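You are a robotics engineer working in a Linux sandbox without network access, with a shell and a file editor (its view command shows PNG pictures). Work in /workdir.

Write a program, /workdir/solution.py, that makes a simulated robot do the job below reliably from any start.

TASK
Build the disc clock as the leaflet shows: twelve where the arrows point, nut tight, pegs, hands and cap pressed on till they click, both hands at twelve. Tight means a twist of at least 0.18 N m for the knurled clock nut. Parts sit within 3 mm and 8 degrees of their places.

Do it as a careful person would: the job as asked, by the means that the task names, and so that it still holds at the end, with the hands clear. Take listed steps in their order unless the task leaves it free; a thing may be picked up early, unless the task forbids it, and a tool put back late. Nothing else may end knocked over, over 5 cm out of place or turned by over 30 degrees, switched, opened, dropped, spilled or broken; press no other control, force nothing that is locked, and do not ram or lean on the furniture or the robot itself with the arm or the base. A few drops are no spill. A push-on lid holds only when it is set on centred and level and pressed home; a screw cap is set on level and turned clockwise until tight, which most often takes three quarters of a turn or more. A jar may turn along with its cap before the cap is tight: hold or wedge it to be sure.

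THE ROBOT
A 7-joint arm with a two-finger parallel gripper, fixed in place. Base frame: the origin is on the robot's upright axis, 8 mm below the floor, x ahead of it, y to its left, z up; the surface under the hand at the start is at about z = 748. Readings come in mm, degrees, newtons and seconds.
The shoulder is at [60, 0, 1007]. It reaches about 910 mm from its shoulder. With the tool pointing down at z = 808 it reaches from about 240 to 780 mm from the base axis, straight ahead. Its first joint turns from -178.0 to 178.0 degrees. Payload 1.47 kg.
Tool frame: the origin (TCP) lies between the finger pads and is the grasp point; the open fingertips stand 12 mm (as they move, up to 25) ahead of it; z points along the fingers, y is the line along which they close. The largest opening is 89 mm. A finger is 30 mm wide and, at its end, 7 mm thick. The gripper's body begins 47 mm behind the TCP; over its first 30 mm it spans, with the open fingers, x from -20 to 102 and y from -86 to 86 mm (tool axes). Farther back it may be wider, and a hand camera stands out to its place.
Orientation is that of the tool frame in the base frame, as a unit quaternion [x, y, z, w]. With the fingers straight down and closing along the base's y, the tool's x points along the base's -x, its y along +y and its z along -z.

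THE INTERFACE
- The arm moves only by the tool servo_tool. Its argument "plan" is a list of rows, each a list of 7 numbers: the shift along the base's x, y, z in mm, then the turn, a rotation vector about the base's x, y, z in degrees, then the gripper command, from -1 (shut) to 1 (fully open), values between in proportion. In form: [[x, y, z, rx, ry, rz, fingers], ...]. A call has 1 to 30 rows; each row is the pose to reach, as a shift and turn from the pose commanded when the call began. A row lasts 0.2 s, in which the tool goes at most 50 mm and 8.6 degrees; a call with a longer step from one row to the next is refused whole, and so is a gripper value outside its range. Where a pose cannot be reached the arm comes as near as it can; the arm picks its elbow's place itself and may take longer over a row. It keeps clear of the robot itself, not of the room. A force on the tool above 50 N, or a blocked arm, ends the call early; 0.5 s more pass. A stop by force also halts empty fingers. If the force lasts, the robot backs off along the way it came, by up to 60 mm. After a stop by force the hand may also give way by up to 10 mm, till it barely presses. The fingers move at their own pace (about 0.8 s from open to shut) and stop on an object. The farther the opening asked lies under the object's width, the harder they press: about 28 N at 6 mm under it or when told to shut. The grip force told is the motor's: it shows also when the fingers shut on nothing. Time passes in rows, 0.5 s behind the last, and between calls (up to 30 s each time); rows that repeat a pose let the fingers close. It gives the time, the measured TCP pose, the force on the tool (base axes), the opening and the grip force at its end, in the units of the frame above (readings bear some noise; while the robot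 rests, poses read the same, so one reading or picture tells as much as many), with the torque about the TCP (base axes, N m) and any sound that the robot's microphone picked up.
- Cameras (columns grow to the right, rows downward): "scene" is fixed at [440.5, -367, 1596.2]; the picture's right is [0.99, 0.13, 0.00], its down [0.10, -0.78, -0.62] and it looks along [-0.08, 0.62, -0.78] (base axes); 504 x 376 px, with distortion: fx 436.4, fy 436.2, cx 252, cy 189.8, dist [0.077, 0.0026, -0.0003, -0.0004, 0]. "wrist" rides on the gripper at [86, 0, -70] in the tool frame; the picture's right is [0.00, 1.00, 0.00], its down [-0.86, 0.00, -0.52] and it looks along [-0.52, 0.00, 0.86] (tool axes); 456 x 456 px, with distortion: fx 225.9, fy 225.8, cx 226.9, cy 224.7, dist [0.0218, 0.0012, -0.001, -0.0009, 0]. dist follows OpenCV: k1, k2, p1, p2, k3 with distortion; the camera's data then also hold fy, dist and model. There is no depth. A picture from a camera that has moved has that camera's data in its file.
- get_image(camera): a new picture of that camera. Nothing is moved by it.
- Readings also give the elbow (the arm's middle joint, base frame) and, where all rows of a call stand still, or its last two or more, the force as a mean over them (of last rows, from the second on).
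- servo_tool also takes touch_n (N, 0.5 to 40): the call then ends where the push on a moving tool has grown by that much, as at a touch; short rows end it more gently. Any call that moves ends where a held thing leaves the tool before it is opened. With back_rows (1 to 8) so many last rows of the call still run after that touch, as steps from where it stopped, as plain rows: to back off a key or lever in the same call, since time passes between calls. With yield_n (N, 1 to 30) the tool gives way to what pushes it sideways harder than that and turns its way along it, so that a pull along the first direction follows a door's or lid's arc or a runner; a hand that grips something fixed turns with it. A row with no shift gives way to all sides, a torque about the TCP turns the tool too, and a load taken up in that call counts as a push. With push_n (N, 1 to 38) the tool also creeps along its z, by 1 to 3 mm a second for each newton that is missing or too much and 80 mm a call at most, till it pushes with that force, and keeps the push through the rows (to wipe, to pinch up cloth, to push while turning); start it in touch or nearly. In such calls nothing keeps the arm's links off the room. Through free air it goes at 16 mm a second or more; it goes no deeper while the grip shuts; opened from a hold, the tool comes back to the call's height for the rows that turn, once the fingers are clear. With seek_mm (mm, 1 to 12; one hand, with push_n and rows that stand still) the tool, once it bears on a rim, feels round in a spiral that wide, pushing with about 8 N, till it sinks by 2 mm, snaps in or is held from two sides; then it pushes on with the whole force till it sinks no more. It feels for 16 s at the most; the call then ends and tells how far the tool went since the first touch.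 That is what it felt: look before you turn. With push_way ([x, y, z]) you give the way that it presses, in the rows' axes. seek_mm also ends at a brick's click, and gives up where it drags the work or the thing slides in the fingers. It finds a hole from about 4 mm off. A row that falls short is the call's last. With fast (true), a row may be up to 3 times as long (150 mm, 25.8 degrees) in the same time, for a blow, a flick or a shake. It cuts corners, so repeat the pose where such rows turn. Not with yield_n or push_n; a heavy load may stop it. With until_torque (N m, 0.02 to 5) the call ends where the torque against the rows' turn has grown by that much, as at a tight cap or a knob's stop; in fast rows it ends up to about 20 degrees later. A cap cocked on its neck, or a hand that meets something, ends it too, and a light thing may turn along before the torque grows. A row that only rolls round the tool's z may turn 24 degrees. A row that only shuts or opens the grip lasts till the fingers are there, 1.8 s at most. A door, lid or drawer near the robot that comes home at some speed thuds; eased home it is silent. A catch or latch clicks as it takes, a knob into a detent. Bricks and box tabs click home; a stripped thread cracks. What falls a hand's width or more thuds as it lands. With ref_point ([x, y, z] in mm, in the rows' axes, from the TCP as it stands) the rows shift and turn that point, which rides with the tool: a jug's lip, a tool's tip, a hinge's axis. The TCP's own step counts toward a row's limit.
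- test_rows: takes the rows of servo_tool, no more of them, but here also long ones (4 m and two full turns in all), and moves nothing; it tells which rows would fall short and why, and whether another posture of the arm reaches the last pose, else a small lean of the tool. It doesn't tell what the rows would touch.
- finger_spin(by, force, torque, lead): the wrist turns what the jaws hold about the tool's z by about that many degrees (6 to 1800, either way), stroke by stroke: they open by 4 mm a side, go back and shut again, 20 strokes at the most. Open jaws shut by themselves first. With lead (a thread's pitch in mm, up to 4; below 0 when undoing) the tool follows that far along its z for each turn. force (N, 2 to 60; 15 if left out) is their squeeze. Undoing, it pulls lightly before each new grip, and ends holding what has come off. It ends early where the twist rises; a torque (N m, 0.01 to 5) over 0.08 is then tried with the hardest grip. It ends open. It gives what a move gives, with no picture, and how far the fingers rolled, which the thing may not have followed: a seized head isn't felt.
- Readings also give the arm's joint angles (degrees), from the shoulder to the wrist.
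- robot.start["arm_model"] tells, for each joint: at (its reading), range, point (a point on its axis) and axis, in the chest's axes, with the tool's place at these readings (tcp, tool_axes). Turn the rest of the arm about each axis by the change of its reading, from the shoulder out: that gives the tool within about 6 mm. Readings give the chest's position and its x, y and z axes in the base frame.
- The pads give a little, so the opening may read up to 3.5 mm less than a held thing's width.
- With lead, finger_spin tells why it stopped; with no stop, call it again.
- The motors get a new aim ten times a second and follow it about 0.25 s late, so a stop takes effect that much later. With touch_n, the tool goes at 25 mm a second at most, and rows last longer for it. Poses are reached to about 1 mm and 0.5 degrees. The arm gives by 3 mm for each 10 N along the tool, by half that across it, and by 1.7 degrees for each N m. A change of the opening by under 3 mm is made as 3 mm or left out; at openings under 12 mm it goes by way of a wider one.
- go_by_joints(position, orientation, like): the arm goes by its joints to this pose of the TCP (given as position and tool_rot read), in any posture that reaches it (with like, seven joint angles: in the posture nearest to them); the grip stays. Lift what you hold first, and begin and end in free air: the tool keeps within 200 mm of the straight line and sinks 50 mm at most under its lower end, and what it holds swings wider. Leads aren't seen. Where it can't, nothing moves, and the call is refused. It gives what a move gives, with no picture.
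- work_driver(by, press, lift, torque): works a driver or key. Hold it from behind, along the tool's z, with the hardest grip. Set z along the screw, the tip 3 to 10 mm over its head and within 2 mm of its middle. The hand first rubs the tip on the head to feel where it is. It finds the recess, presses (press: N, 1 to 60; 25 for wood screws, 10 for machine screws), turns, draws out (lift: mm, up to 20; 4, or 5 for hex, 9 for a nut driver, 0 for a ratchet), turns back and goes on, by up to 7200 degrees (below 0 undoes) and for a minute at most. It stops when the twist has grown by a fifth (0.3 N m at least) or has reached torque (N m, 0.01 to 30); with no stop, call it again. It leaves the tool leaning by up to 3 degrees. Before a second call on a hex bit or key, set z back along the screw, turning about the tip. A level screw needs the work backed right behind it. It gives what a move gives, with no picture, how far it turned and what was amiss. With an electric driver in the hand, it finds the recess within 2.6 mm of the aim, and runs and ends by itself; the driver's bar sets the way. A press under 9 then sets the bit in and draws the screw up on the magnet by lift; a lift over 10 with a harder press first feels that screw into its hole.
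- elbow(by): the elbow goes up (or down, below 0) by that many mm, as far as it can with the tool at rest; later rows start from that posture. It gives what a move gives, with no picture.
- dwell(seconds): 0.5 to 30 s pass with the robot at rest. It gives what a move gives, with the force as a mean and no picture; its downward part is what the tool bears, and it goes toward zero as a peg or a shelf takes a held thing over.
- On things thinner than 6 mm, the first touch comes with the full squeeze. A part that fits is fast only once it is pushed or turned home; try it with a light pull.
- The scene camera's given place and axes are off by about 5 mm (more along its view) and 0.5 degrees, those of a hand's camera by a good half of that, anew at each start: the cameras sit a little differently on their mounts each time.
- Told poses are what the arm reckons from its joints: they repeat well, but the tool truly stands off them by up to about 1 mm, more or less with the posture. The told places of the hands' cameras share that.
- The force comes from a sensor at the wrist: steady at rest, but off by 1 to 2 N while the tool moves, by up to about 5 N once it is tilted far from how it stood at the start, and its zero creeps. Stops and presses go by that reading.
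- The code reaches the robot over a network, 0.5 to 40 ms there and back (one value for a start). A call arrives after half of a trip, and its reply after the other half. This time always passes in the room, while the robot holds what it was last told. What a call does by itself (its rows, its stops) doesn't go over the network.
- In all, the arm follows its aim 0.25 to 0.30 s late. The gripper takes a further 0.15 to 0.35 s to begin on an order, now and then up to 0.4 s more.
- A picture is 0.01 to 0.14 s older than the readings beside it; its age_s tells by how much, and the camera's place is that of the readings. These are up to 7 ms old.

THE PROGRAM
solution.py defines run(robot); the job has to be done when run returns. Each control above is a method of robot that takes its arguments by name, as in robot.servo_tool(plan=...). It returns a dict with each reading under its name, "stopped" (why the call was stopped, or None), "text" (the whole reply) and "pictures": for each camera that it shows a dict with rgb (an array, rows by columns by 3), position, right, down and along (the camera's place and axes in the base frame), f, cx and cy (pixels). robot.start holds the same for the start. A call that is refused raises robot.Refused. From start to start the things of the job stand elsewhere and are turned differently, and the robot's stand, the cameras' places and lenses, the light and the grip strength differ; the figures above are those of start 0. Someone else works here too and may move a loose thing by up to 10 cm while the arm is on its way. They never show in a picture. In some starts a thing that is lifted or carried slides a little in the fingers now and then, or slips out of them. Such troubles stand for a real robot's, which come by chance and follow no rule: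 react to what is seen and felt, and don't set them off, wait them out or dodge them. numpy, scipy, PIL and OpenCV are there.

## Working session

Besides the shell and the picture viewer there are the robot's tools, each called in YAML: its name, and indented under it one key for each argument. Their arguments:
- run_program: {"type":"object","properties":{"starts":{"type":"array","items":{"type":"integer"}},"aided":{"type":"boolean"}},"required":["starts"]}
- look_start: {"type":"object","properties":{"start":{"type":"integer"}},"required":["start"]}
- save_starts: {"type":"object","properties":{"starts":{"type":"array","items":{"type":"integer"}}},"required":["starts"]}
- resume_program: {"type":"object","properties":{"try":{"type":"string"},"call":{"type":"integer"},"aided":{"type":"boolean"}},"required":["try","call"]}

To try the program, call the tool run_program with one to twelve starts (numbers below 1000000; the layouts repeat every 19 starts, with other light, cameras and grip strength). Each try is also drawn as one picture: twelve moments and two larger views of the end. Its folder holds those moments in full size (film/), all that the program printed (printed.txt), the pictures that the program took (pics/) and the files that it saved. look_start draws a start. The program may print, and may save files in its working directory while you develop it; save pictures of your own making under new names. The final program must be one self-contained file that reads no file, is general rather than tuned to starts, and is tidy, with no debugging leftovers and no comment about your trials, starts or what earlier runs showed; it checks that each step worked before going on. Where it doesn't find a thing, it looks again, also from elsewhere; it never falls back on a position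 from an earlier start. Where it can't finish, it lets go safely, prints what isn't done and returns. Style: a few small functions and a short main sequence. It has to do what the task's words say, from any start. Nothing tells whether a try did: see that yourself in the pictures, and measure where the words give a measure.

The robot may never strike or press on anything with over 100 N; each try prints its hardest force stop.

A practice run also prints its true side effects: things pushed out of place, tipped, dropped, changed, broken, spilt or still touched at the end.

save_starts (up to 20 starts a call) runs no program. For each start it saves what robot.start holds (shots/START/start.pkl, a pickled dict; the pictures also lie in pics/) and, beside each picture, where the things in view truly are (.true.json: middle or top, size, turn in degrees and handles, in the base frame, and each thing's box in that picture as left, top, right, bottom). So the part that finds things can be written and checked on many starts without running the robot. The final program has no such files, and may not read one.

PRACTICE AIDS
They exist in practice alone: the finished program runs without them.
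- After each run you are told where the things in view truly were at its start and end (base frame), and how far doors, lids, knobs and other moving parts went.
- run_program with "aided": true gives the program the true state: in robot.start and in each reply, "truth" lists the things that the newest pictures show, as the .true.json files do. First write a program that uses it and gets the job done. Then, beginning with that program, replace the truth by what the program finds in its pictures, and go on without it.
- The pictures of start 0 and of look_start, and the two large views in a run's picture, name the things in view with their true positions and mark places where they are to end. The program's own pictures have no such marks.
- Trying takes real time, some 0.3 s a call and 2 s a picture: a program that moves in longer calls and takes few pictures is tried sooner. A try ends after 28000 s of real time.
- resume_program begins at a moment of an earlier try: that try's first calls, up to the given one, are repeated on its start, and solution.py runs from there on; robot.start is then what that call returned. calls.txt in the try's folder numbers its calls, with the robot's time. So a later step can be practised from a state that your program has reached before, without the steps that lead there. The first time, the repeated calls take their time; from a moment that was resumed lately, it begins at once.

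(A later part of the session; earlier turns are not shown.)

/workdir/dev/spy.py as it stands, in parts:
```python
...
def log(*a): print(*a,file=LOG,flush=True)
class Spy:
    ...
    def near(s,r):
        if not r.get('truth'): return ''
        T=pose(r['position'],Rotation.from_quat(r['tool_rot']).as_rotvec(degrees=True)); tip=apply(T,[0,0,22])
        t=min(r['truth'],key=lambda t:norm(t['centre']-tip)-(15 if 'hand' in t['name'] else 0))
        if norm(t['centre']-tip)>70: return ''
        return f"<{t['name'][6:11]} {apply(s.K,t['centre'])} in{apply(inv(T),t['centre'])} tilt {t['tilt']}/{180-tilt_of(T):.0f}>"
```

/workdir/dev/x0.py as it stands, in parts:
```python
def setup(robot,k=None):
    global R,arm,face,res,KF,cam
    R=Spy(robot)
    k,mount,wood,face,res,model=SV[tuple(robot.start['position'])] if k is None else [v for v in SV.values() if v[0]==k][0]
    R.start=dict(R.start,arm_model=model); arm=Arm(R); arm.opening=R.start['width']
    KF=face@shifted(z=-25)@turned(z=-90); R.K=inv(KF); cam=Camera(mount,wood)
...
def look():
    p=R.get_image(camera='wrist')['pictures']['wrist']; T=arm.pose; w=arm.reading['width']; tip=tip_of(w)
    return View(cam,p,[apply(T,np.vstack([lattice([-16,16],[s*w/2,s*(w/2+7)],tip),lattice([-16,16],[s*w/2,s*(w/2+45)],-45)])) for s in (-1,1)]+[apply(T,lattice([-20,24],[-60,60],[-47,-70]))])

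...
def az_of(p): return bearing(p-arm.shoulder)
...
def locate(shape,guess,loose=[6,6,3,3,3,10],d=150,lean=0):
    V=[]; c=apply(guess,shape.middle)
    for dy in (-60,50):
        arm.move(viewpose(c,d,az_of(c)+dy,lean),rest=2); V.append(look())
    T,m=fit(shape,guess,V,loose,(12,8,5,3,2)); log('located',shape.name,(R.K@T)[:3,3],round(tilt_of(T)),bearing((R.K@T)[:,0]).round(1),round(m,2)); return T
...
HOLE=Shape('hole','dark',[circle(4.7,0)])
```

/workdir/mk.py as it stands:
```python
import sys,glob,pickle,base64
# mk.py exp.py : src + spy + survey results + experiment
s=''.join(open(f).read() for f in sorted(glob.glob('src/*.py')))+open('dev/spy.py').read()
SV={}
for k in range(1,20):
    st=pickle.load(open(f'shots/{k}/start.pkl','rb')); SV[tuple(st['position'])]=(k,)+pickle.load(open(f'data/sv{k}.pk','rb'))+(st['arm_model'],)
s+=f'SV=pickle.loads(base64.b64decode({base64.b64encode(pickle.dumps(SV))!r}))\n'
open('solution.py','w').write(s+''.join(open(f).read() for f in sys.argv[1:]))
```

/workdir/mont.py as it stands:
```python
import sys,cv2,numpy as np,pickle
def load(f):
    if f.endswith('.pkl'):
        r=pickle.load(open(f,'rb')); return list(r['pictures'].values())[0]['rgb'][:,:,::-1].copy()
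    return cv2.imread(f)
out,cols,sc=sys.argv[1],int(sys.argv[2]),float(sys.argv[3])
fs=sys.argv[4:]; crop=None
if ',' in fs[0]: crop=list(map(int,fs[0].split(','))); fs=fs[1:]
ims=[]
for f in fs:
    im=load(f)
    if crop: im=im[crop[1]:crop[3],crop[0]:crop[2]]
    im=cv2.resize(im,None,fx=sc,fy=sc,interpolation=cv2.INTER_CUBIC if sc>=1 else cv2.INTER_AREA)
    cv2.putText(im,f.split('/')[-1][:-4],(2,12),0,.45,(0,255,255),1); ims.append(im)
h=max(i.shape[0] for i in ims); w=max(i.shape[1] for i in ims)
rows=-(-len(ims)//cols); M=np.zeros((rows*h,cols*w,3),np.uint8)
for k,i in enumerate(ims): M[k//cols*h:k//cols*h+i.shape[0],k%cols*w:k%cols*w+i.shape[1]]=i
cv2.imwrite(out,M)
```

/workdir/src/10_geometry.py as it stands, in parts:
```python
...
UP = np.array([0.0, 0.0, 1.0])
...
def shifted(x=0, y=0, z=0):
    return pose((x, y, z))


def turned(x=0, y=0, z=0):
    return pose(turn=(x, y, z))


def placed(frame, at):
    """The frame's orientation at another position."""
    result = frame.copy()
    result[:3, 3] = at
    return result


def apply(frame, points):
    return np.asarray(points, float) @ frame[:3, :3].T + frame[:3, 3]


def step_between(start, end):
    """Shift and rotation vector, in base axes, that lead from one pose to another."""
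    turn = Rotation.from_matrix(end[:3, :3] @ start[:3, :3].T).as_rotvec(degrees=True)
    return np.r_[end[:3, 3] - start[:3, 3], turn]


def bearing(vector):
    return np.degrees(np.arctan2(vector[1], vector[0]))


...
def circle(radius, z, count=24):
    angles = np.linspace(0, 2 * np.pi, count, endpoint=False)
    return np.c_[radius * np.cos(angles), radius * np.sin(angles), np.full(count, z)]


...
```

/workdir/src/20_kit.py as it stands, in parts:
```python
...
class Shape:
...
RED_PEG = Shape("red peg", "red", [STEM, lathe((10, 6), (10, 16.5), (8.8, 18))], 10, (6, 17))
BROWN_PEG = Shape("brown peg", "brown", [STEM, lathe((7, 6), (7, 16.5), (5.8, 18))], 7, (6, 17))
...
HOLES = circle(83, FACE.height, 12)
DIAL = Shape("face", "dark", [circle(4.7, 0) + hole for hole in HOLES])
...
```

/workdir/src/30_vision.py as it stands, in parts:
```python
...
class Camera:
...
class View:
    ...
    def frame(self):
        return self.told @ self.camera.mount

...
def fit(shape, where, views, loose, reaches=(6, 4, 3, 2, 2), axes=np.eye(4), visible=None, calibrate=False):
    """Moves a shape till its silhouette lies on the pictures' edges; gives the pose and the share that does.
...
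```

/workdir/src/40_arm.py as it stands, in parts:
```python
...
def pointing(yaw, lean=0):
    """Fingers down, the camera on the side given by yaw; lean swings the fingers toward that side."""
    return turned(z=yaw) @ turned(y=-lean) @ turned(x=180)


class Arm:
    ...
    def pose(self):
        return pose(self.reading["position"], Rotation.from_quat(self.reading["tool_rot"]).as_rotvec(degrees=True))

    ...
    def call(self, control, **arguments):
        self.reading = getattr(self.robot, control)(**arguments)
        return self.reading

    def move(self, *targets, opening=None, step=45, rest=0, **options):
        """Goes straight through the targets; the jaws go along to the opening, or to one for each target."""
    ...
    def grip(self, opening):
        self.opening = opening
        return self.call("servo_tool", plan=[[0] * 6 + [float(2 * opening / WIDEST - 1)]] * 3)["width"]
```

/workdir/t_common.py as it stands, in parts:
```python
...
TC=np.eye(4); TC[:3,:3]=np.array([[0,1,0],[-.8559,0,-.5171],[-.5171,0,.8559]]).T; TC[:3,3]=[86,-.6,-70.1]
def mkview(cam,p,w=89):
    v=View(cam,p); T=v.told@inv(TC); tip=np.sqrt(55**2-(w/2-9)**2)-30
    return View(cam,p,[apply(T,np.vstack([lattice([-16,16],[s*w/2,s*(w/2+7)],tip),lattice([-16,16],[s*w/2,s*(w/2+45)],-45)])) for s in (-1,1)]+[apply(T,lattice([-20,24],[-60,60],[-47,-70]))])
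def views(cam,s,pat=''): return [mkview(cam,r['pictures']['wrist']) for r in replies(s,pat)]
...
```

```bash
cd /workdir && ./L | cut -c1-230
```

```text
runs/015_start3
#1 servo {'plan': 1} t278 [253.4   2.7 190. ] F [-0.6 -0.1 -0.3] w 49.6 q [ 11 -47]  
#2 servo {'plan': 19} t284 [452.2 -75.1  83.3] F [-0.7 -0.4 -0.6] w 49.6 q [-15  55] <brown [475. -76.  15.] in[23.  -1.6 68.2] tilt 0/0> 
#4 servo {'plan': 16} t288 [480.4 -98.5  82.7] F [-0.8  0.  -0.7] w 49.6 q [  4 -50] <brown [475. -76.  15.] in[23.1  0.1 67.7] tilt 0/0> 
located brown peg [475.  -75.3   6. ] 0 -0.0 0.69
#6 servo {'plan': 11} t290 [475.5 -76.3  38.2] F [-0.4 -0.2 -0.6] w 27.5 q [-4 -3] <brown [475. -76.  15.] in[-0.1 -0.5 23.2] tilt 0/0> 
#7 servo {'plan': 3} t292 [475.4 -76.4  38.2] F [-0.3 -0.1 -0.5] w 13.4 q [-4 -3] <brown [475. -76.  15.] in[ 0.  -0.5 23.2] tilt 0/0> 
#8 servo {'plan': 12} t295 [214.6  73.1  98.2] F [-0.4  0.  -0.1] w 13.4 q [ 1 29] <brown [215.3  73.1  75. ] in[ 0.3  0.5 23.2] tilt 0/0> 
hole [215.7  73.2  45.7] 0.926116089714974
(0, 0) [ 0.1 -0.1 -3. ] [-0.1  0.1 -0.7] [-0.7, 0.1, 0.5] <brown [215.9  72.3  55. ] in[ 0.1  0.6 23.6] tilt 1/1>
(0.5, 0) [ 0.8  0.2 -2.5] [ 0.3  0.4 -1. ] [-1.0, -0.1, 0.3] <brown [215.9  72.3  56. ] in[-0.2  0.3 22.9] tilt 1/1>
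(1, 0) [ 0.9 -0.3 -2.9] [ 0.5  0.1 -1. ] [-1.2, -0.4, 0.6] <brown [216.1  73.7  56. ] in[ 0.5 -0.1 22.9] tilt 3/2>
(1.5, 0) [ 1.5 -0.1 -2.8] [ 1.6  0.  -0.7] [-0.8, 0.1, 0.6] <brown [216.1  73.7  56. ] in[-0.3 -0.  22.6] tilt 6/0>
(2, 0) [ 1.5 -0.4 -2.9] [ 1.7  0.2 -0.9] [-0.7, -0.8, 0.1] <brown [216.1  73.7  56. ] in[-0.5 -0.3 22.8] tilt 6/1>
(-0.5, 0) [-1.3  0.1 -2.8] [-1.1  0.1  0.5] [-0.8, 0.0, 0.3] <brown [215.2  71.7  55. ] in[-0.1  0.4 22.5] tilt 7/1>
(-1, 0) [-0.5  0.2 -3. ] [-0.4  0.   0.4] [-0.7, 0.1, 0.9] <brown [215.2  71.7  55. ] in[-0.5  0.6 22.5] tilt 5/1>
(-1.5, 0) [-1.3  0.4 -3.3] [-0.9  0.2  0.4] [-0.4, 0.0, 0.5] <brown [214.4  71.   55. ] in[-0.8  0.1 22.5] tilt 5/1>
(-2, 0) [-2.3 -0.2 -3. ] [-2.  -0.1  0.3] [-0.7, 0.2, 0.7] <brown [213.6  70.4  55. ] in[-0.8 -0.1 22.6] tilt 5/1>
(0, 0.5) [-0.1  0.6 -2.4] [0.3 0.3 0.1] [-0.1, 0.4, 1.0] <brown [215.9  72.3  55. ] in[-0.3  0.4 22.8] tilt 4/0>
(0, 1) [ 0.1  0.8 -3.2] [0.3 0.5 0.1] [-0.5, 0.4, 0.6] <brown [215.9  72.3  55. ] in[-0.1  0.1 22.8] tilt 4/1>
(0, 1.5) [-0.4  1.6 -3.1] [-0.4  1.  -0.5] [-0.8, 2.5, 1.4] <brown [215.8  70.9  56. ] in[-0.7  0.3 22.4] tilt 4/1>
(0, 2) [ 0.1  2.1 -3.1] [0.1 2.1 0.3] [-0.7, 0.3, 0.9] <brown [218.   71.4  55. ] in[ 0.3  0.6 22.6] tilt 4/2>
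(0, -0.5) [-0.3 -0.4 -2.8] [-0.2  0.2 -0.4] [-0.3, -0.2, 0.3] <brown [215.9  72.3  56. ] in[ 0.2  0.5 22.3] tilt 4/0>
(0, -1) [-0.1 -0.1 -3.4] [ 0.2  0.1 -0.5] [-0.6, -0.3, -0.1] <brown [215.3  73.1  56. ] in[ 0.1 -0.  22.4] tilt 4/2>
(0, -1.5) [-0.  -1.5 -2.7] [-0.  -1.9  0.6] [-0.8, -0.2, 0.2] <brown [213.9  73.2  55. ] in[-0.3  0.5 22.4] tilt 4/0>
(0, -2) [-0.2 -1.9 -3.1] [ 0.1 -2.2  0.7] [-0.5, -0.2, 0.2] <brown [213.9  73.2  55. ] in[-0.5  0.6 22.3] tilt 4/1>
(0, 0) [-0.1  0.1 -2.8] [ 0.4 -0.   0.3] [-0.4, -0.1, 0.9] <brown [215.3  73.1  55. ] in[-0.2 -0.4 22.6] tilt 5/1>
#64 servo {'plan': 7, 'push_n': 4, 'yield_n': 1.5} t368 [215.8  72.9  76.2] F [ 0.4 -0.7  3.8] w 13.4 q [ 2 28] <brown [215.3  73.1  54. ] in[-0.1 -0.2 22.2] tilt 4/1> 
#65 servo {'plan': 7, 'push_n': 8, 'yield_n': 1.5} t370 [215.8  72.8  75.7] F [0.1 0.5 6.3] w 13.4 q [ 2 28] <brown [215.3  73.1  53. ] in[-0.1 -0.1 22.7] tilt 4/1> 
#66 servo {'plan': 7, 'push_n': 12, 'yield_n': 1.5} t372 [215.6  73.   74.1] F [-0.3 -2.7 12.1] w 13.4 q [ 2 28] <brown [215.3  73.1  52. ] in[-0.1  0.1 22.1] tilt 4/1> 
#67 servo {'plan': 7, 'push_n': 16, 'yield_n': 1.5} t374 [216.1  73.3  72.2] F [-0.  -1.1 14.9] w 13.4 q [ 2 28] <brown [216.1  73.7  51. ] in[ 0.1  0.3 21.2] tilt 8/1> 
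#68 servo {'plan': 7, 'push_n': 20, 'yield_n': 1.5} t376 [216.2  73.5  71.1] F [-0.4 -1.5 19.5] w 13.4 q [ 2 28] <brown [216.1  73.7  51. ] in[-0.   0.2 20.1] tilt 9/1> 
#69 servo {'plan': 7, 'push_n': 25, 'yield_n': 1.5} t378 [216.2  73.5  71. ] F [-0.6 -2.  24.7] w 13.4 q [ 2 28] <brown [216.1  73.7  51. ] in[-0.1  0.3 20. ] tilt 9/2> 
#70 servo {'plan': 7, 'push_n': 30, 'yield_n': 1.5} t380 [216.2  73.7  70.9] F [ 0.2 -1.  29.1] w 13.4 q [ 2 28] <brown [216.1  73.7  51. ] in[-0.1  0.3 19.9] tilt 9/1> 
#71 servo {'plan': 9, 'push_n': 1, 'yield_n': 1} t382 [215.2  71.9  71.4] F [-0.7 -0.9  2.1] w 13.4 q [ 2 28] <brown [214.5  72.4  51. ] in[-0.3  0.  20.4] tilt 8/2> 
#72 servo {'plan': 3} t384 [214.5  71.3  71.6] F [-1.1  0.   2. ] w 25.6 q [ 2 28] <brown [214.5  72.4  52. ] in[ 0.7  0.1 19.6] tilt 9/2> 
#73 servo {'plan': 3} t385 [214.7  71.  110.5] F [-0.5 -0.3 -0.5] w 25.6 q [ 3 28] <brown [214.5  72.4  52. ] in[ 0.3  1.4 58.5] tilt 9/2> 
```

```bash
cd /workdir && cat > dev/x2.py <<'EOF'
def run(robot):
  setup(robot,3); import io; global LOG
  F=KF@pose((254.5,-.2,30.7),(0,0,88.1))
  for shape,k,y in ((RED_PEG,3,-27),(BROWN_PEG,1,-77)):
    goal=F@turned(z=30*k)@shifted(83,0,15)
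    arm.move(shifted(z=40)@arm.pose)
    P=locate(shape,KF@pose((475,y,6)),[6,6,3,0,0,0])
    G=placed(pointing(az_of(P[:3,3])),P[:3,3])@shifted(z=-25-8)
    arm.move(shifted(z=25)@G,G,opening=32,rest=2,step=20); arm.grip(0); G=arm.pose
    held=inv(G)@P; held[1,3]=0
    S=placed(P,goal[:3,3])@inv(held)
    arm.move(shifted(z=80)@G,shifted(z=50)@S,shifted(z=20)@S,rest=2)
    H,m=fit(HOLE,goal,[look()],[3,3,0,0,0,0],(8,5,3,2)); log('hole',(R.K@H)[:3,3],m); S=placed(P,H[:3,3])@inv(held)
    arm.move(shifted(z=3)@S,step=4,rest=2); A=arm.pose; keep=LOG
    for d in sorted(product(np.arange(-1.2,1.3,.6),repeat=2),key=norm):
        T=placed(S@turned(-np.degrees(d[1]/33),np.degrees(d[0]/33)),S[:3,3]); LOG=io.StringIO()
        rows=[placed(A,(shifted(z=3)@S)[:3,3])]*2+[shifted(z=z)@T for z in (3,3,2,1,0,-1,-1.6)]
        arm.call('servo_tool',plan=[[*step_between(A,x).tolist(),-1] for x in rows]); A=rows[-1]
        b=inv(placed(S,H[:3,3]))@arm.pose@held
        LOG=keep; log(b[:3,3],R.last['wrist_force'][2],R.near(R.last)[-10:])
    arm.move(arm.pose,rest=3,push_n=20,seek_mm=2); log((inv(placed(S,H[:3,3]))@arm.pose@held)[:3,3])
    arm.grip(32); arm.move(shifted(z=40)@arm.pose,rest=2)
EOF
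python mk.py dev/x0.py dev/x2.py
```

```text
(no output)
```

resume_program:
  try: "012_start3"
  call: 110
  aided: true

```text
start 3: the program ran to its end; ended at 463 s after 76 calls; force stops 0; side effects: none; picture: runs/016_start3/film.png
truly, at the start (base frame, mm): clock face middle [295.0, 503.0, 765.0], turned -39.0 degrees; brown centre disc middle [705.0, 317.0, 749.0], turned -39.0 degrees; small brown peg middle [409.0, 254.0, 739.0], turned -95.0 degrees; small brown peg middle [471.0, 139.0, 739.0], turned -162.0 degrees; small brown peg middle [621.0, 73.0, 747.0], turned -39.0 degrees; small brown peg middle [703.0, 17.0, 739.0], turned 28.0 degrees; small brown peg middle [440.0, 218.0, 739.0], turned -124.0 degrees; small brown peg middle [614.0, 143.0, 747.0], turned -39.0 degrees; small brown peg middle [653.0, 111.0, 747.0], turned -39.0 degrees; small brown peg middle [691.0, 79.0, 747.0], turned -39.0 degrees; large red peg middle [634.0, 243.0, 742.0], turned -42.0 degrees; large red peg middle [646.0, 182.0, 747.0], turned -39.0 degrees; large red peg middle [684.0, 150.0, 747.0], turned -39.0 degrees; large red peg middle [723.0, 118.0, 747.0], turned -39.0 degrees; knurled clock nut middle [665.0, 268.0, 750.0], turned -39.0 degrees; short blue hour hand middle [759.0, 237.0, 750.0], turned -45.0 degrees
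truly, at the end (base frame, mm): clock face middle [492.0, 340.0, 770.0], turned -41.0 degrees; brown centre disc middle [492.0, 340.0, 781.0], turned -33.0 degrees; small brown peg middle [409.0, 254.0, 739.0], turned -95.0 degrees; small brown peg middle [471.0, 139.0, 739.0], turned -162.0 degrees; small brown peg middle [621.0, 73.0, 747.0], turned -39.0 degrees; small brown peg middle [703.0, 17.0, 739.0], turned 28.0 degrees; small brown peg middle [440.0, 218.0, 739.0], turned -124.0 degrees; small brown peg middle [508.0, 423.0, 784.0], turned -42.0 degrees; small brown peg middle [653.0, 111.0, 747.0], turned -39.0 degrees; small brown peg middle [691.0, 79.0, 747.0], turned -39.0 degrees; large red peg middle [634.0, 243.0, 742.0], turned -42.0 degrees; large red peg middle [429.0, 394.0, 781.0], turned -40.0 degrees; large red peg middle [684.0, 150.0, 747.0], turned -39.0 degrees; large red peg middle [723.0, 118.0, 747.0], turned -39.0 degrees; knurled clock nut middle [492.0, 340.0, 788.0], turned -37.0 degrees; short blue hour hand middle [759.0, 237.0, 750.0], turned -45.0 degrees
```

```bash
cd /workdir && ./L | cut -c1-250
```

```text
runs/016_start3
#1 servo {'plan': 1} t278 [253.4   2.7 190. ] F [-0.6 -0.1 -0.3] w 49.6 q [ 11 -47]  
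#2 servo {'plan': 19} t284 [452.2 -26.2  83.2] F [-0.5 -0.3 -0.5] w 49.6 q [-15  55] <red p [474.9 -25.5  15. ] in[23.  -2.  68.1] tilt 0/0> 
#4 servo {'plan': 16} t288 [481.2 -48.3  82.5] F [-0.7  0.1 -0.7] w 49.6 q [  6 -49] <red p [474.9 -25.5  15. ] in[23.5  0.3 67.5] tilt 0/0> 
located red peg [475.2 -25.3   5.8] 0 0.0 0.89
#6 servo {'plan': 11} t290 [475.5 -25.9  38.7] F [-0.4 -0.3 -0.5] w 31.7 q [-3 -2] <red p [474.9 -25.5  15. ] in[ 0.  -0.6 23.7] tilt 0/0> 
#7 servo {'plan': 3} t292 [475.4 -26.   38.7] F [-0.4 -0.2 -0.5] w 19.5 q [-3 -2] <red p [474.9 -25.5  15. ] in[ 0.1 -0.6 23.7] tilt 0/0> 
#8 servo {'plan': 12} t295 [171.1   2.1  97.9] F [-0.3 -0.1 -0.1] w 19.5 q [ 2 31] <red p [171.4   2.   74. ] in[ 0.   0.2 23.9] tilt 0/0> 
hole [171.7   2.8  45.7] 0.9088544557796845
#10 servo {'plan': 7} t297 [171.5   2.7  82.4] F [-0.4 -0.2 -0.4] w 19.5 q [ 2 31] <red p [172.2   2.7  59. ] in[ 0.3  0.5 23.4] tilt 0/0> 
[0.4 0.  1. ] 1.6  tilt 0/1>
[0.5 0.2 0.7] 1.5  tilt 1/1>
[0.9 0.  1. ] 1.9  tilt 2/1>
[0.2 0.1 1. ] 1.1  tilt 3/1>
[ 0.5 -0.1  1.1] 1.0  tilt 4/1>
[0.9 0.4 1.2] 1.7  tilt 3/1>
[-0.2  0.8  0.9] 1.7  tilt 4/2>
[ 0.7 -1.3  0.6] 1.6  tilt 2/2>
[-0.1 -0.9  0.8] 2.0  tilt 3/2>
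[-0.6 -0.   0.8] 1.3  tilt 2/2>
[ 0.2 -1.4  0.5] 1.3  tilt 2/3>
[-0.   0.8  0.9] 1.6  tilt 3/1>
[ 1.7 -0.4  0.6] 1.6  tilt 1/2>
[-0.9 -0.8  0.5] 1.6  tilt 4/3>
[-0.6  0.6  0.9] 1.2  tilt 4/3>
[-0.4 -1.6  0.7] 3.4  tilt 4/3>
[-0.3  1.1  0.8] 1.0  tilt 4/2>
[ 1.4 -1.5  0.5] 1.7  tilt 2/3>
[0.7 0.6 0.7] 3.3  tilt 2/1>
[ 1.8 -0.6  0.5] 1.5  tilt 1/2>
[1.7 0.5 0.7] 1.5  tilt 1/2>
[-0.3 -1.7  0.7] 1.9  tilt 4/3>
[-0.8  1.3  0.9] 1.7  tilt 5/3>
[ 1.6 -1.4  0.4] 1.5  tilt 2/3>
[1.4 1.  0.7] 3.0  tilt 2/2>
#36 servo {'plan': 4, 'push_n': 20, 'seek_mm': 2} t363 [170.4   0.9  71. ] F [-0.7 -0.7  0.9] w 19.5 q [ 2 35] <red p [171.3   0.6  49. ] in[-0.6  0.2 22. ] tilt 4/3> the tool went since the first touch: [-2.2, -0.5, -6.6] | heard: snap | stopped in 
[-0.6  0.9  7.5]
#37 servo {'plan': 3} t365 [170.3   1.5  70.8] F [-0.5 -1.1  1. ] w 31.7 q [ 2 35] <red p [171.3   0.6  49. ] in[-1.1  0.6 21.8] tilt 4/3> 
#38 servo {'plan': 3} t366 [170.5   1.4 110.7] F [-0.3 -0.4 -0.2] w 31.7 q [ 3 34] <red p [171.3   0.6  49. ] in[-2.7 -0.8 61.6] tilt 4/3> 
#39 servo {'plan': 1} t367 [170.2   1.7 150.6] F [-0.2 -0.2 -0.8] w 31.7 q [ 3 34]  
#40 servo {'plan': 10} t370 [452.8 -74.8  82.5] F [-0.7 -0.1 -0.6] w 31.7 q [-12  57] <brown [475. -76.  15.] in[22.1 -1.1 67.5] tilt 0/0> 
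#42 servo {'plan': 16} t373 [480.4 -99.2  82.5] F [-0.9 -0.2 -0.6] w 31.7 q [  7 -48] <brown [475. -76.  15.] in[24.   0.  67.4] tilt 0/0> 
located brown peg [474.9 -75.7   5.8] 0 -0.0 0.74
#44 servo {'plan': 11} t376 [474.4 -75.9  38.4] F [-0.7 -0.2 -0.2] w 31.7 q [-3 -2] <brown [475. -76.  15.] in[ 0.2  0.5 23.4] tilt 0/0> 
#45 servo {'plan': 3} t378 [474.4 -75.9  38.4] F [-0.7 -0.1 -0.2] w 13.4 q [-3 -2] <brown [475. -76.  15.] in[ 0.2  0.5 23.4] tilt 0/0> 
#46 servo {'plan': 12} t381 [215.6  73.   98.5] F [-0.2 -0.3 -0.1] w 13.4 q [ 4 30] <brown [216.1  73.7  75. ] in[ 0.8 -0.  23.5] tilt 0/0> 
hole [214.3  71.9  45.7] 0.9350307550111959
#48 servo {'plan': 7} t383 [214.1  71.4  81.7] F [ 0.  -0.5 -0.5] w 13.4 q [ 4 30] <brown [213.7  71.8  58. ] in[ 0.1 -0.4 23.7] tilt 0/0> 
[-0.  -0.2  0.7] 2.6  tilt 0/0>
[0.3 0.1 0.7] 2.2  tilt 1/1>
[1.  0.  0.5] 2.8  tilt 0/1>
[-0.  -0.1  0.4] 2.7  tilt 1/1>
[ 0.1 -0.4  0.2] 2.5  tilt 1/1>
[1.2 0.5 0.5] 2.1  tilt 1/1>
[-0.2 -0.2  0.2] 2.2  tilt 1/1>
[ 1.  -0.7  0.5] 2.0  tilt 5/1>
[ 0.2 -0.9  0.7] 2.7  tilt 5/1>
[-0.6 -0.5  0.6] 2.2  tilt 6/2>
[ 0.3 -0.9  0.9] 2.3  tilt 5/2>
[1.1 0.4 0.9] 1.5  tilt 4/2>
[2.  0.4 0.7] 1.2  tilt 3/2>
[-0.5 -0.7  1.2] 1.5  tilt 7/2>
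[-0.6 -0.6  0.9] 2.5  tilt 6/2>
[ 0.  -0.5  0.8] 1.5  tilt 6/2>
[-0.5  0.9  1.5] 1.1  tilt 6/2>
[ 1.4 -1.4  1.4] 1.0  tilt 4/3>
[1.1 0.4 0.9] 1.2  tilt 7/2>
[ 1.7 -0.2  0.8] 1.4  tilt 6/2>
[1.6 0.3 1.4] 1.4  tilt 6/2>
[-1.2 -1.3  2. ] 0.6 tilt 10/3>
[-1.5  1.2  1.8] -0.2 tilt 10/3>
[ 1.7 -1.7  1.6] 0.1  tilt 6/3>
[1.7 0.2 0.8] 1.3  tilt 6/3>
#74 servo {'plan': 4, 'push_n': 20, 'seek_mm': 2} t460 [214.1  72.3  72.7] F [ 0.7 -2.3  8.9] w 13.4 q [ 3 34] <brown [215.3  73.1  51. ] in[ 0.4 -0.3 21.7] tilt 6/3> the tool went since the first touch: [0.3, -0.4, -2.6]
[1.9 0.7 5.6]
#75 servo {'plan': 3} t462 [214.1  72.   73.2] F [-0.5 -0.5 -0.5] w 31.7 q [ 3 34] <brown [215.3  73.1  52. ] in[ 0.6 -0.2 21.2] tilt 12/3> 
#76 servo {'plan': 3} t463 [211.8  71.8 107.4] F [-0.4 -0.6  0.1] w 31.7 q [ 4 34] <brown [215.3  73.1  52. ] in[ 0.7  0.4 55.5] tilt 12/3> 
```

```bash
cd /workdir && cat > dev/x3.py <<'EOF'
def run(robot):
    setup(robot,3); c=apply(KF,[215,72.5,50])
    arm.grip(89)
    for yaw in (-90,0):
        arm.move(placed(pointing(az_of(c)+yaw,-15),c+UP*30)@shifted(x=-25),rest=2); look()
    arm.move(placed(pointing(az_of(c)),c+UP*45),rest=2); arm.grip(0)
    arm.move(shifted(z=-20)@arm.pose,step=2,touch_n=3)
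    for f in (4,8,12,16,20,25,30,35):
        r=arm.move(arm.pose,rest=6,push_n=f,yield_n=1)
        if 'snap' in r['text']: break
    arm.move(arm.pose,rest=8,push_n=1,yield_n=1)
    arm.move(shifted(z=20)@arm.pose,rest=2); arm.grip(89)
    for yaw in (-90,0):
        arm.move(placed(pointing(az_of(c)+yaw,-15),c+UP*30)@shifted(x=-25),rest=2); look()
    c=apply(KF,[257,82.5,46])
    for yaw in (-90,0):
        arm.move(placed(pointing(az_of(c)+yaw,20),c+UP*65)@shifted(x=-45),rest=2); look()
EOF
python mk.py dev/x0.py dev/x3.py
```

```text
(no output)
```

resume_program:
  try: "016_start3"
  call: 186
  aided: true

```text
start 3: the program ran to its end; ended at 507 s after 24 calls; force stops 0; side effects: none; picture: runs/017_start3/film.png
truly, at the start (base frame, mm): clock face middle [295.0, 503.0, 765.0], turned -39.0 degrees; brown centre disc middle [705.0, 317.0, 749.0], turned -39.0 degrees; small brown peg middle [409.0, 254.0, 739.0], turned -95.0 degrees; small brown peg middle [471.0, 139.0, 739.0], turned -162.0 degrees; small brown peg middle [621.0, 73.0, 747.0], turned -39.0 degrees; small brown peg middle [703.0, 17.0, 739.0], turned 28.0 degrees; small brown peg middle [440.0, 218.0, 739.0], turned -124.0 degrees; small brown peg middle [614.0, 143.0, 747.0], turned -39.0 degrees; small brown peg middle [653.0, 111.0, 747.0], turned -39.0 degrees; small brown peg middle [691.0, 79.0, 747.0], turned -39.0 degrees; large red peg middle [634.0, 243.0, 742.0], turned -42.0 degrees; large red peg middle [646.0, 182.0, 747.0], turned -39.0 degrees; large red peg middle [684.0, 150.0, 747.0], turned -39.0 degrees; large red peg middle [723.0, 118.0, 747.0], turned -39.0 degrees; knurled clock nut middle [665.0, 268.0, 750.0], turned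 -39.0 degrees; short blue hour hand middle [759.0, 237.0, 750.0], turned -45.0 degrees
truly, at the end (base frame, mm): clock face middle [492.0, 340.0, 770.0], turned -40.0 degrees; brown centre disc middle [492.0, 340.0, 781.0], turned -33.0 degrees; small brown peg middle [409.0, 254.0, 739.0], turned -95.0 degrees; small brown peg middle [471.0, 139.0, 739.0], turned -162.0 degrees; small brown peg middle [621.0, 73.0, 747.0], turned -39.0 degrees; small brown peg middle [703.0, 17.0, 739.0], turned 28.0 degrees; small brown peg middle [440.0, 218.0, 739.0], turned -124.0 degrees; small brown peg middle [506.0, 422.0, 780.0], turned -42.0 degrees; small brown peg middle [653.0, 111.0, 747.0], turned -39.0 degrees; small brown peg middle [691.0, 79.0, 747.0], turned -39.0 degrees; large red peg middle [634.0, 243.0, 742.0], turned -42.0 degrees; large red peg middle [429.0, 394.0, 781.0], turned -39.0 degrees; large red peg middle [684.0, 150.0, 747.0], turned -39.0 degrees; large red peg middle [723.0, 118.0, 747.0], turned -39.0 degrees; knurled clock nut middle [492.0, 340.0, 788.0], turned -37.0 degrees; short blue hour hand middle [759.0, 237.0, 750.0], turned -45.0 degrees
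```

```bash
cd /workdir && ./L | cut -c1-190; python mont.py v/a.png 3 3 148,120,308,280 runs/017*/im_*.pkl
```

```text
runs/017_start3
#1 servo {'plan': 3} t465 [211.8  71.3 107.3] F [-0.7 -1.1 -0.1] w 89.0 q [ 4 34] <brown [215.3  73.1  52. ] in[ 1.1  0.2 55.4] tilt 12/3> 
#2 servo {'plan': 10} t468 [190.8  75.9  86.6] F [-0.6 -0.6 -0.1] w 89.0 q [ 1 77] <brown [215.3  73.1  52. ] in[32.7 -0.4 27.1] tilt 12/15> 
#4 servo {'plan': 14} t471 [212.4  48.9  86.9] F [-0.8 -0.6 -0.2] w 89.0 q [11  4] <brown [215.3  73.1  52. ] in[32.6 -0.  27.3] tilt 12/15> 
#6 servo {'plan': 4} t473 [214.7  71.8  94.1] F [-0.3 -0.5 -0.3] w 89.0 q [11  5] <brown [215.3  73.1  52. ] in[ 1.5  0.2 42.1] tilt 12/0> 
#7 servo {'plan': 3} t475 [214.2  71.9  94.2] F [-0.1 -0.3 -0.5] w 0.0 q [12  5] <brown [215.3  73.1  52. ] in[ 1.5  0.9 42.2] tilt 12/0> 
#8 servo {'plan': 11, 'touch_n': 3} t477 [214.1  72.5  86.6] F [-0.5 -1.1  1.2] w 0.0 q [11  5] <brown [216.1  73.7  52. ] in[ 1.6  1.8 34.6] tilt 12/0> stopped in row 8: the force on the to
#9 servo {'plan': 7, 'push_n': 4, 'yield_n': 1} t479 [214.4  72.3  86.3] F [-0.6  0.3  2.9] w 0.0 q [11  5] <brown [216.1  73.7  52. ] in[ 1.6  1.5 34.3] tilt 11/0> 
#10 servo {'plan': 7, 'push_n': 8, 'yield_n': 1} t481 [214.3  73.   86.2] F [-0.7 -1.   7.4] w 0.0 q [11  5] <brown [216.1  73.7  52. ] in[ 0.8  1.6 34.2] tilt 13/0> 
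#11 servo {'plan': 7, 'push_n': 12, 'yield_n': 1} t483 [214.3  73.6  86.3] F [-0.9 -1.1 11.9] w 0.0 q [11  5] <brown [216.1  73.7  52. ] in[ 0.1  1.7 34.3] tilt 15/0> 
#12 servo {'plan': 7, 'push_n': 16, 'yield_n': 1} t485 [213.7  72.5  85.2] F [-1.3 -0.7 14. ] w 0.0 q [11  5] <brown [216.1  73.7  51. ] in[ 1.1  2.2 34.2] tilt 12/1> 
#13 servo {'plan': 7, 'push_n': 20, 'yield_n': 1} t487 [212.7  70.2  80.9] F [-2.1 -4.3 17.4] w 0.0 q [12  5] <brown [215.9  72.3  47. ] in[ 2.4  3.  33.9] tilt 1/0> heard: snap
#14 servo {'plan': 9, 'push_n': 1, 'yield_n': 1} t489 [212.3  67.2  81.9] F [-0.4 -0.1  1.1] w 0.0 q [12  5] <brown [214.4  71.   48. ] in[ 4.4  1.6 33.9] tilt 1/1> 
#15 servo {'plan': 3} t490 [212.1  67.3 102.2] F [-0.5 -0.5 -0.1] w 0.0 q [12  5] <brown [214.4  71.   48. ] in[ 4.6  1.9 54.1] tilt 1/1> 
#16 servo {'plan': 3} t493 [212.1  67.3 102. ] F [-0.2 -0.3 -0.1] w 89.0 q [12  5] <brown [214.4  71.   48. ] in[ 4.6  1.9 53.9] tilt 1/1> 
#17 servo {'plan': 14} t496 [191.5  75.5  85.7] F [-0.2 -0.3 -0.5] w 89.0 q [ 2 78] <brown [214.4  71.   48. ] in[32.2  1.5 30.5] tilt 1/15> 
#19 servo {'plan': 14} t500 [211.8  48.   86.7] F [-0.4 -0.2 -0.4] w 89.0 q [12  5] <brown [214.4  71.   48. ] in[32.3 -0.2 31.4] tilt 1/15> 
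#21 servo {'plan': 15} t503 [215.2  91.   96.4] F [-1.  -0.2 -0.5] w 89.0 q [-13 106] <brown [214.4  71.   48. ] in[-13.6  20.   46.4] tilt 1/20> 
#23 servo {'plan': 14} t507 [249.2  41.   95.2] F [-0.7 -0.1 -0.2] w 89.0 q [13 12] <brown [214.4  71.   48. ] in[  5.3 -40.3  51.8] tilt 1/20> 
```

View /workdir/v/a.png

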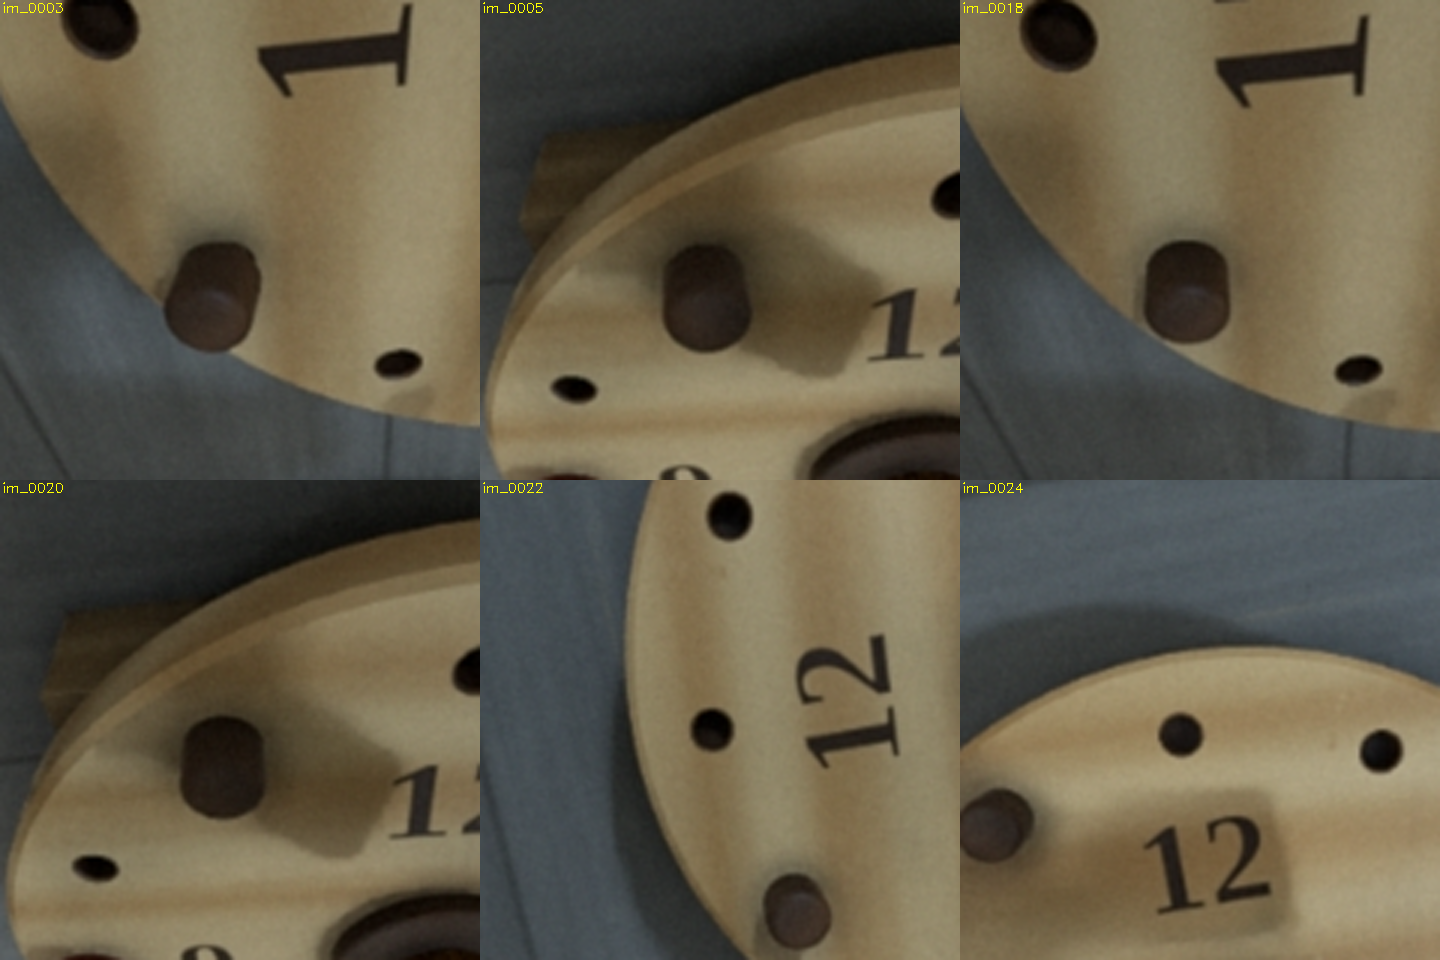

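```bash
cd /workdir
cat > dev/x2.py <<'EOF'
def run(robot):
  setup(robot,3); import io; global LOG
  F=KF@pose((254.5,-.2,30.7),(0,0,88.1))
  for shape,k,x,mode in ((BROWN_PEG,0,475,0),(BROWN_PEG,3,525,1)):
    goal=F@turned(z=30*k)@shifted(83,0,15)
    arm.move(shifted(z=40)@arm.pose)
    P=locate(shape,KF@pose((x,-77,6)),[6,6,3,0,0,0])
    G=placed(pointing(az_of(P[:3,3])),P[:3,3])@shifted(z=-25-8)
    arm.move(shifted(z=25)@G,G,opening=32,rest=2,step=20); arm.grip(0); G=arm.pose
    held=inv(G)@P; held[1,3]=0
    S=placed(P,goal[:3,3])@inv(held)
    arm.move(shifted(z=80)@G,shifted(z=50)@S,shifted(z=20)@S,rest=2)
    H,m=fit(HOLE,goal,[look()],[3,3,0,0,0,0],(8,5,3,2)); log('hole',(R.K@H)[:3,3],m); S=placed(P,H[:3,3])@inv(held)
    keep=LOG; at=lambda:(inv(placed(S,H[:3,3]))@arm.pose@held)[:3,3]
    for d in [(0,0)]+[(r*a,r*b) for r in (.7,1.4,2.1) for a,b in ((1,0),(-1,0),(0,1),(0,-1))]:
        LOG=io.StringIO()
        arm.move(shifted(z=6)@S,step=6,rest=1); arm.move(S@shifted(*d,-1.5),step=3,rest=1); a=at()
        if mode: arm.move(arm.pose,rest=3,push_n=10,seek_mm=3)
        else: arm.move(arm.pose,rest=6,push_n=9,yield_n=1); arm.move(arm.pose,rest=4,push_n=1,yield_n=1)
        LOG=keep; log(d,a,at(),R.last['time'],R.near(R.last)[-10:])
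    arm.grip(32); arm.move(shifted(z=40)@arm.pose,rest=2)
EOF
python mk.py dev/x0.py dev/x2.py
```

```text
(no output)
```

resume_program:
  try: "012_start3"
  call: 110
  aided: true

```text
start 3: the program ran to its end; ended at 659 s after 113 calls; force stops 0; side effects: none; picture: runs/018_start3/film.png
truly, at the start (base frame, mm): clock face middle [295.0, 503.0, 765.0], turned -39.0 degrees; brown centre disc middle [705.0, 317.0, 749.0], turned -39.0 degrees; small brown peg middle [409.0, 254.0, 739.0], turned -95.0 degrees; small brown peg middle [471.0, 139.0, 739.0], turned -162.0 degrees; small brown peg middle [621.0, 73.0, 747.0], turned -39.0 degrees; small brown peg middle [703.0, 17.0, 739.0], turned 28.0 degrees; small brown peg middle [440.0, 218.0, 739.0], turned -124.0 degrees; small brown peg middle [614.0, 143.0, 747.0], turned -39.0 degrees; small brown peg middle [653.0, 111.0, 747.0], turned -39.0 degrees; small brown peg middle [691.0, 79.0, 747.0], turned -39.0 degrees; large red peg middle [634.0, 243.0, 742.0], turned -42.0 degrees; large red peg middle [646.0, 182.0, 747.0], turned -39.0 degrees; large red peg middle [684.0, 150.0, 747.0], turned -39.0 degrees; large red peg middle [723.0, 118.0, 747.0], turned -39.0 degrees; knurled clock nut middle [665.0, 268.0, 750.0], turned -39.0 degrees; short blue hour hand middle [759.0, 237.0, 750.0], turned -45.0 degrees
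truly, at the end (base frame, mm): clock face middle [492.0, 341.0, 770.0], turned -40.0 degrees; brown centre disc middle [493.0, 341.0, 781.0], turned -33.0 degrees; small brown peg middle [409.0, 254.0, 739.0], turned -95.0 degrees; small brown peg middle [471.0, 139.0, 739.0], turned -162.0 degrees; small brown peg middle [621.0, 73.0, 747.0], turned -39.0 degrees; small brown peg middle [703.0, 17.0, 739.0], turned 28.0 degrees; small brown peg middle [440.0, 218.0, 739.0], turned -124.0 degrees; small brown peg middle [545.0, 404.0, 780.0], turned -44.0 degrees; small brown peg middle [420.0, 407.0, 785.0], turned 100.0 degrees; small brown peg middle [691.0, 79.0, 747.0], turned -39.0 degrees; large red peg middle [634.0, 243.0, 742.0], turned -42.0 degrees; large red peg middle [646.0, 182.0, 747.0], turned -39.0 degrees; large red peg middle [684.0, 150.0, 747.0], turned -39.0 degrees; large red peg middle [723.0, 118.0, 747.0], turned -39.0 degrees; knurled clock nut middle [493.0, 341.0, 788.0], turned -37.0 degrees; short blue hour hand middle [759.0, 237.0, 750.0], turned -45.0 degrees
```

```bash
cd /workdir && ./L | grep -v '^#' | cut -c1-250
```

```text
runs/018_start3
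located brown peg [475.  -75.3   6. ] 0 -0.0 0.69
hole [257.5  82.9  45.7] 0.9788656157480599
(0, 0) [-0.6  0.  -1.3] [-1.1 -0.5  6.5] 301.1  tilt 1/0>
(0.7, 0.0) [ 1.2 -0.5 -2.1] [-0.7  0.1  2.4] 307.2  tilt 1/0>
(-0.7, 0.0) [-1.1 -0.2 -1.2] [-1.1 -0.1  7. ] 313.1  tilt 0/0>
(0.0, 0.7) [-0.3  0.  -1.3] [-1.5  0.8  0.7] 319.2  tilt 0/0>
(0.0, -0.7) [-0.6 -0.2 -2.4] [-1.  -0.5  6.9] 324.9  tilt 0/0>
(1.4, 0.0) [ 1.1  0.2 -1.5] [0.3 0.8 0.7] 331.1  tilt 0/0>
(-1.4, 0.0) [-1.6 -0.1 -1.3] [-1.2 -0.1  6.7] 337.0  tilt 0/0>
(0.0, 1.4) [ 0.   0.8 -1.6] [-1.1  1.7  1.1] 343.2  tilt 1/1>
(0.0, -1.4) [-0.7 -1.6 -2.3] [-2.  -0.8  3.9] 349.1  tilt 2/0>
(2.1, 0.0) [ 2.5  0.4 -0.9] [1.6 0.8 1.1] 355.0  tilt 1/0>
(-2.1, 0.0) [-1.7 -0.2 -1.9] [-1.5 -0.3  6.9] 360.9  tilt 1/0>
(0.0, 2.1) [-0.1  2.3 -2.1] [-0.7  2.5  1.2] 367.1  tilt 1/0>
(0.0, -2.1) [ 0.2 -2.6 -1.4] [-1.8 -0.9  3.2] 373.0  tilt 1/1>
located brown peg [524.9 -75.4   5.8] 0 0.0 0.79
hole [171.9   0.3  45.7] 0.8827847347578822
(0, 0) [ 0.2 -0.2 -1.3] [-1.6  0.3  8.7] 412.9  tilt 3/1>
(0.7, 0.0) [ 1.2  0.5 -1.3] [-3.9 -2.   7.8] 433.3 tilt 33/0>
(-0.7, 0.0) [ 0.2  0.3 -1.4] [-4.9 -0.1  8.7] 453.0 tilt 37/0>
(0.0, 0.7) [ 0.1  0.9 -2.4] [-5.1  1.7  8. ] 473.1 tilt 43/0>
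(0.0, -0.7) [ 0.2 -0.7 -1.4] [ 1.8 -2.5  8.6] 493.1 tilt 48/1>
(1.4, 0.0) [ 1.5  0.5 -1.2] [1.  2.5 8.7] 513.4 tilt 48/1>
(-1.4, 0.0) [-1.5 -0.  -2. ] [-1.   3.   8.7] 533.8 tilt 52/1>
(0.0, 1.4) [-0.1  1.5 -1.4] [-0.2  4.   8.8] 553.9 tilt 53/1>
(0.0, -1.4) [ 0.  -0.5 -1. ] [2.6 0.2 8.6] 574.2 tilt 52/1>
(2.1, 0.0) [ 2.3 -0.2 -0.9] [2.9 3.2 8.8] 594.6 tilt 53/1>
(-2.1, 0.0) [-2.4 -0.2 -1.7] [-1.7  3.4  8.6] 614.9 tilt 57/1>
(0.0, 2.1) [-0.6  2.6 -2. ] [-2.3  3.6  8.8] 635.2 tilt 57/0>
(0.0, -2.1) [ 0.4 -2.7 -0.3] [-1.5 -6.6  8.8] 655.6 tilt 57/0>
```

```bash
cd /workdir
cat >> t_common.py <<'EOF'
def rview(cam,run,n):
    r=pickle.load(open(glob.glob(f'runs/{run:03d}*/im_{n:04d}.pkl')[0] if isinstance(run,int) else f'runs/{run}/im_{n:04d}.pkl','rb')); v=mkview(cam,r['pictures']['wrist'],r['reading']['width']); v.r=r; return v
EOF
cat > /tmp/t.py <<'EOF'
exec(open('t_common.py').read())
mount,wood,face,res=pickle.load(open('data/sv3.pk','rb')); cam=Camera(mount,wood); KF=face@shifted(z=-25)@turned(z=-90); K=inv(KF)
print(step_between(np.eye(4),mount))
F=KF@pose((254.5,-.2,30.7),(0,0,88.1)); HOLE=Shape('hole','dark',[circle(4.7,0)]); ims=[]
for run,n in ((12,22),(12,24),(18,9),(15,9),(16,9)):
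    v=rview(cam,run,n); T,m=fit(DIAL,F,[v],[3,3,3,2,2,3],(8,5,3,2)); print(run,n,(K@T)[:3,3],(K@T)[:2,2]*57.3,bearing((K@T)[:,0]).round(2),m.round(2),apply(K,v.frame[:3,3]))
    print('   ',[ (inv(T@pose(h))@H)[:2,3].round(1).tolist() for h in HOLES for H,m in [fit(HOLE,T@pose(h),[v],[3,3,0,0,0,0])] if m>.7])
    r=v.r['reading']; P=pose(r['position'],Rotation.from_quat(r['tool_rot']).as_rotvec(degrees=True)); print('   ',step_between(TC,inv(P)@v.told),v.lens.get('age_s'))
for v in views(cam,3,'face')+views(cam,3,'survey'):
    T,m=fit(DIAL,face,[v],[3,3,3,2,2,3],(8,5,3,2)); print((K@T)[:3,3],(K@T)[:2,2]*57.3,bearing((K@T)[:,0]).round(2),np.round(m,2),apply(K,v.frame[:3,3]))
EOF
python /tmp/t.py
```

```text
[ 3.1  -0.75  0.47 -0.19  0.06  0.06]
12 22 [254.41  -0.2   30.61] [0.09 0.  ] 88.08 0.93 [341.21  25.72 220.36]
    [[0.0, 0.0], [0.1, 0.0], [0.1, 0.1], [-0.1, 0.0], [-0.0, 0.1], [-0.1, -0.1], [0.0, -0.0], [-0.0, 0.0], [-0.0, -0.0], [0.0, 0.0]]
    [-0.2  -0.01  0.44 -0.01 -0.09  0.02] 0.028
12 24 [254.44  -0.21  30.81] [-0.07  0.  ] 88.02 0.92 [202.07  71.53 220.38]
    [[0.0, 0.0], [-0.0, -0.0], [-0.0, 0.0], [0.0, -0.0], [-0.1, 0.0], [-0.0, -0.0], [-0.1, 0.1], [-0.1, 0.1], [0.1, -0.1], [0.1, -0.1]]
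    [-0.19 -0.03 -0.2  -0.08  0.01  0.12] 0.039
18 9 [254.77  -0.18  30.74] [-0.05  0.05] 88.1 0.92 [309.56 150.92 167.18]
    [[0.1, 0.0], [-0.1, -0.0], [-0.0, 0.1], [-0.0, -0.0], [-0.0, -0.0], [-0.0, 0.0]]
    [ 0.04  0.01  0.15  0.04  0.04 -0.01] 0.033
15 9 [254.83  -0.11  30.7 ] [-0.12  0.02] 88.14 0.9 [267.48 141.33 167.67]
    [[0.0, 0.0], [0.0, 0.1], [-0.3, -0.0], [-0.1, 0.1], [-0.1, 0.1], [0.1, -0.1], [0.0, -0.1], [-0.0, 0.0], [-0.0, -0.0]]
    [ 0.17  0.16  0.14  0.07 -0.01  0.01] 0.023
16 9 [254.64  -0.04  30.67] [-0.13  0.06] 88.09 0.96 [220.49  72.89 167.37]
    [[-0.0, -0.0], [0.0, -0.0], [0.1, 0.0], [-0.0, 0.0], [-0.1, 0.0], [0.0, -0.0], [0.1, -0.2]]
    [ 0.17  0.07  0.14  0.08 -0.01 -0.02] 0.023
[-0.12  0.05 25.02] [ 0.07 -0.1 ] 90.0 0.93 [ 68.52 -22.57 236.55]
[-0.02 -0.03 25.  ] [0.01 0.01] 90.0 0.93 [ 33.37  63.16 236.46]
[-0.13 -0.08 24.93] [-0.02 -0.04] 89.97 0.93 [-57.17  43.92 236.57]
[ 0.1  -0.17 25.12] [ 0.05 -0.08] 89.98 0.93 [-53.64 -48.98 236.67]
[-0.06  0.06 24.97] [-0.01 -0.29] 89.94 0.93 [ 35.69  11.31 256.18]
[ 0.03 -0.02 25.  ] [0.   0.03] 89.97 0.92 [-29.54 122.27 218.8 ]
[ 0.39  0.05 24.98] [-0.16  0.04] 89.9 0.92 [ 21.34 -72.32 245.53]
[ 0. -0. 25.] [0. 0.] 90.0 0 [ 534.46 -438.93  497.41]
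[ 0.05  0.22 25.29] [-0.11 -0.2 ] 89.91 0.87 [ 377.78 -207.23  497.31]
[-0.06  0.09 24.81] [-0.17  0.14] 89.96 0.88 [ 108.44 -129.82  497.31]
```

```bash
cd /workdir && python - <<'EOF'
s=open('dev/x2.py').read()
s=s.replace("((BROWN_PEG,0,475,0),(BROWN_PEG,3,525,1))","((BROWN_PEG,1,475,0),(BROWN_PEG,5,525,1))")
s=s.replace("[(0,0)]+[(r*a,r*b) for r in (.7,1.4,2.1) for a,b in ((1,0),(-1,0),(0,1),(0,-1))]","sorted(product(range(-2,3),repeat=2),key=norm)[:13]+[(0,0)]")
s=s.replace("if mode: arm.move(arm.pose,rest=3,push_n=10,seek_mm=3)","if mode: arm.move(shifted(z=-14)@arm.pose,step=2,touch_n=7)")
s=s.replace("else: arm.move(arm.pose,rest=6,push_n=9,yield_n=1); arm.move(arm.pose,rest=4,push_n=1,yield_n=1)","else: arm.move(shifted(z=-14)@arm.pose,step=2,touch_n=7,yield_n=1)")
s=s.replace("R.last['time'],","R.last['time'],R.last['wrist_force'],str(R.last['stopped'])[:20],'snap' in R.last['text'],")
open('dev/x2.py','w').write(s)
EOF
python mk.py dev/x0.py dev/x2.py
```

```text
(no output)
```

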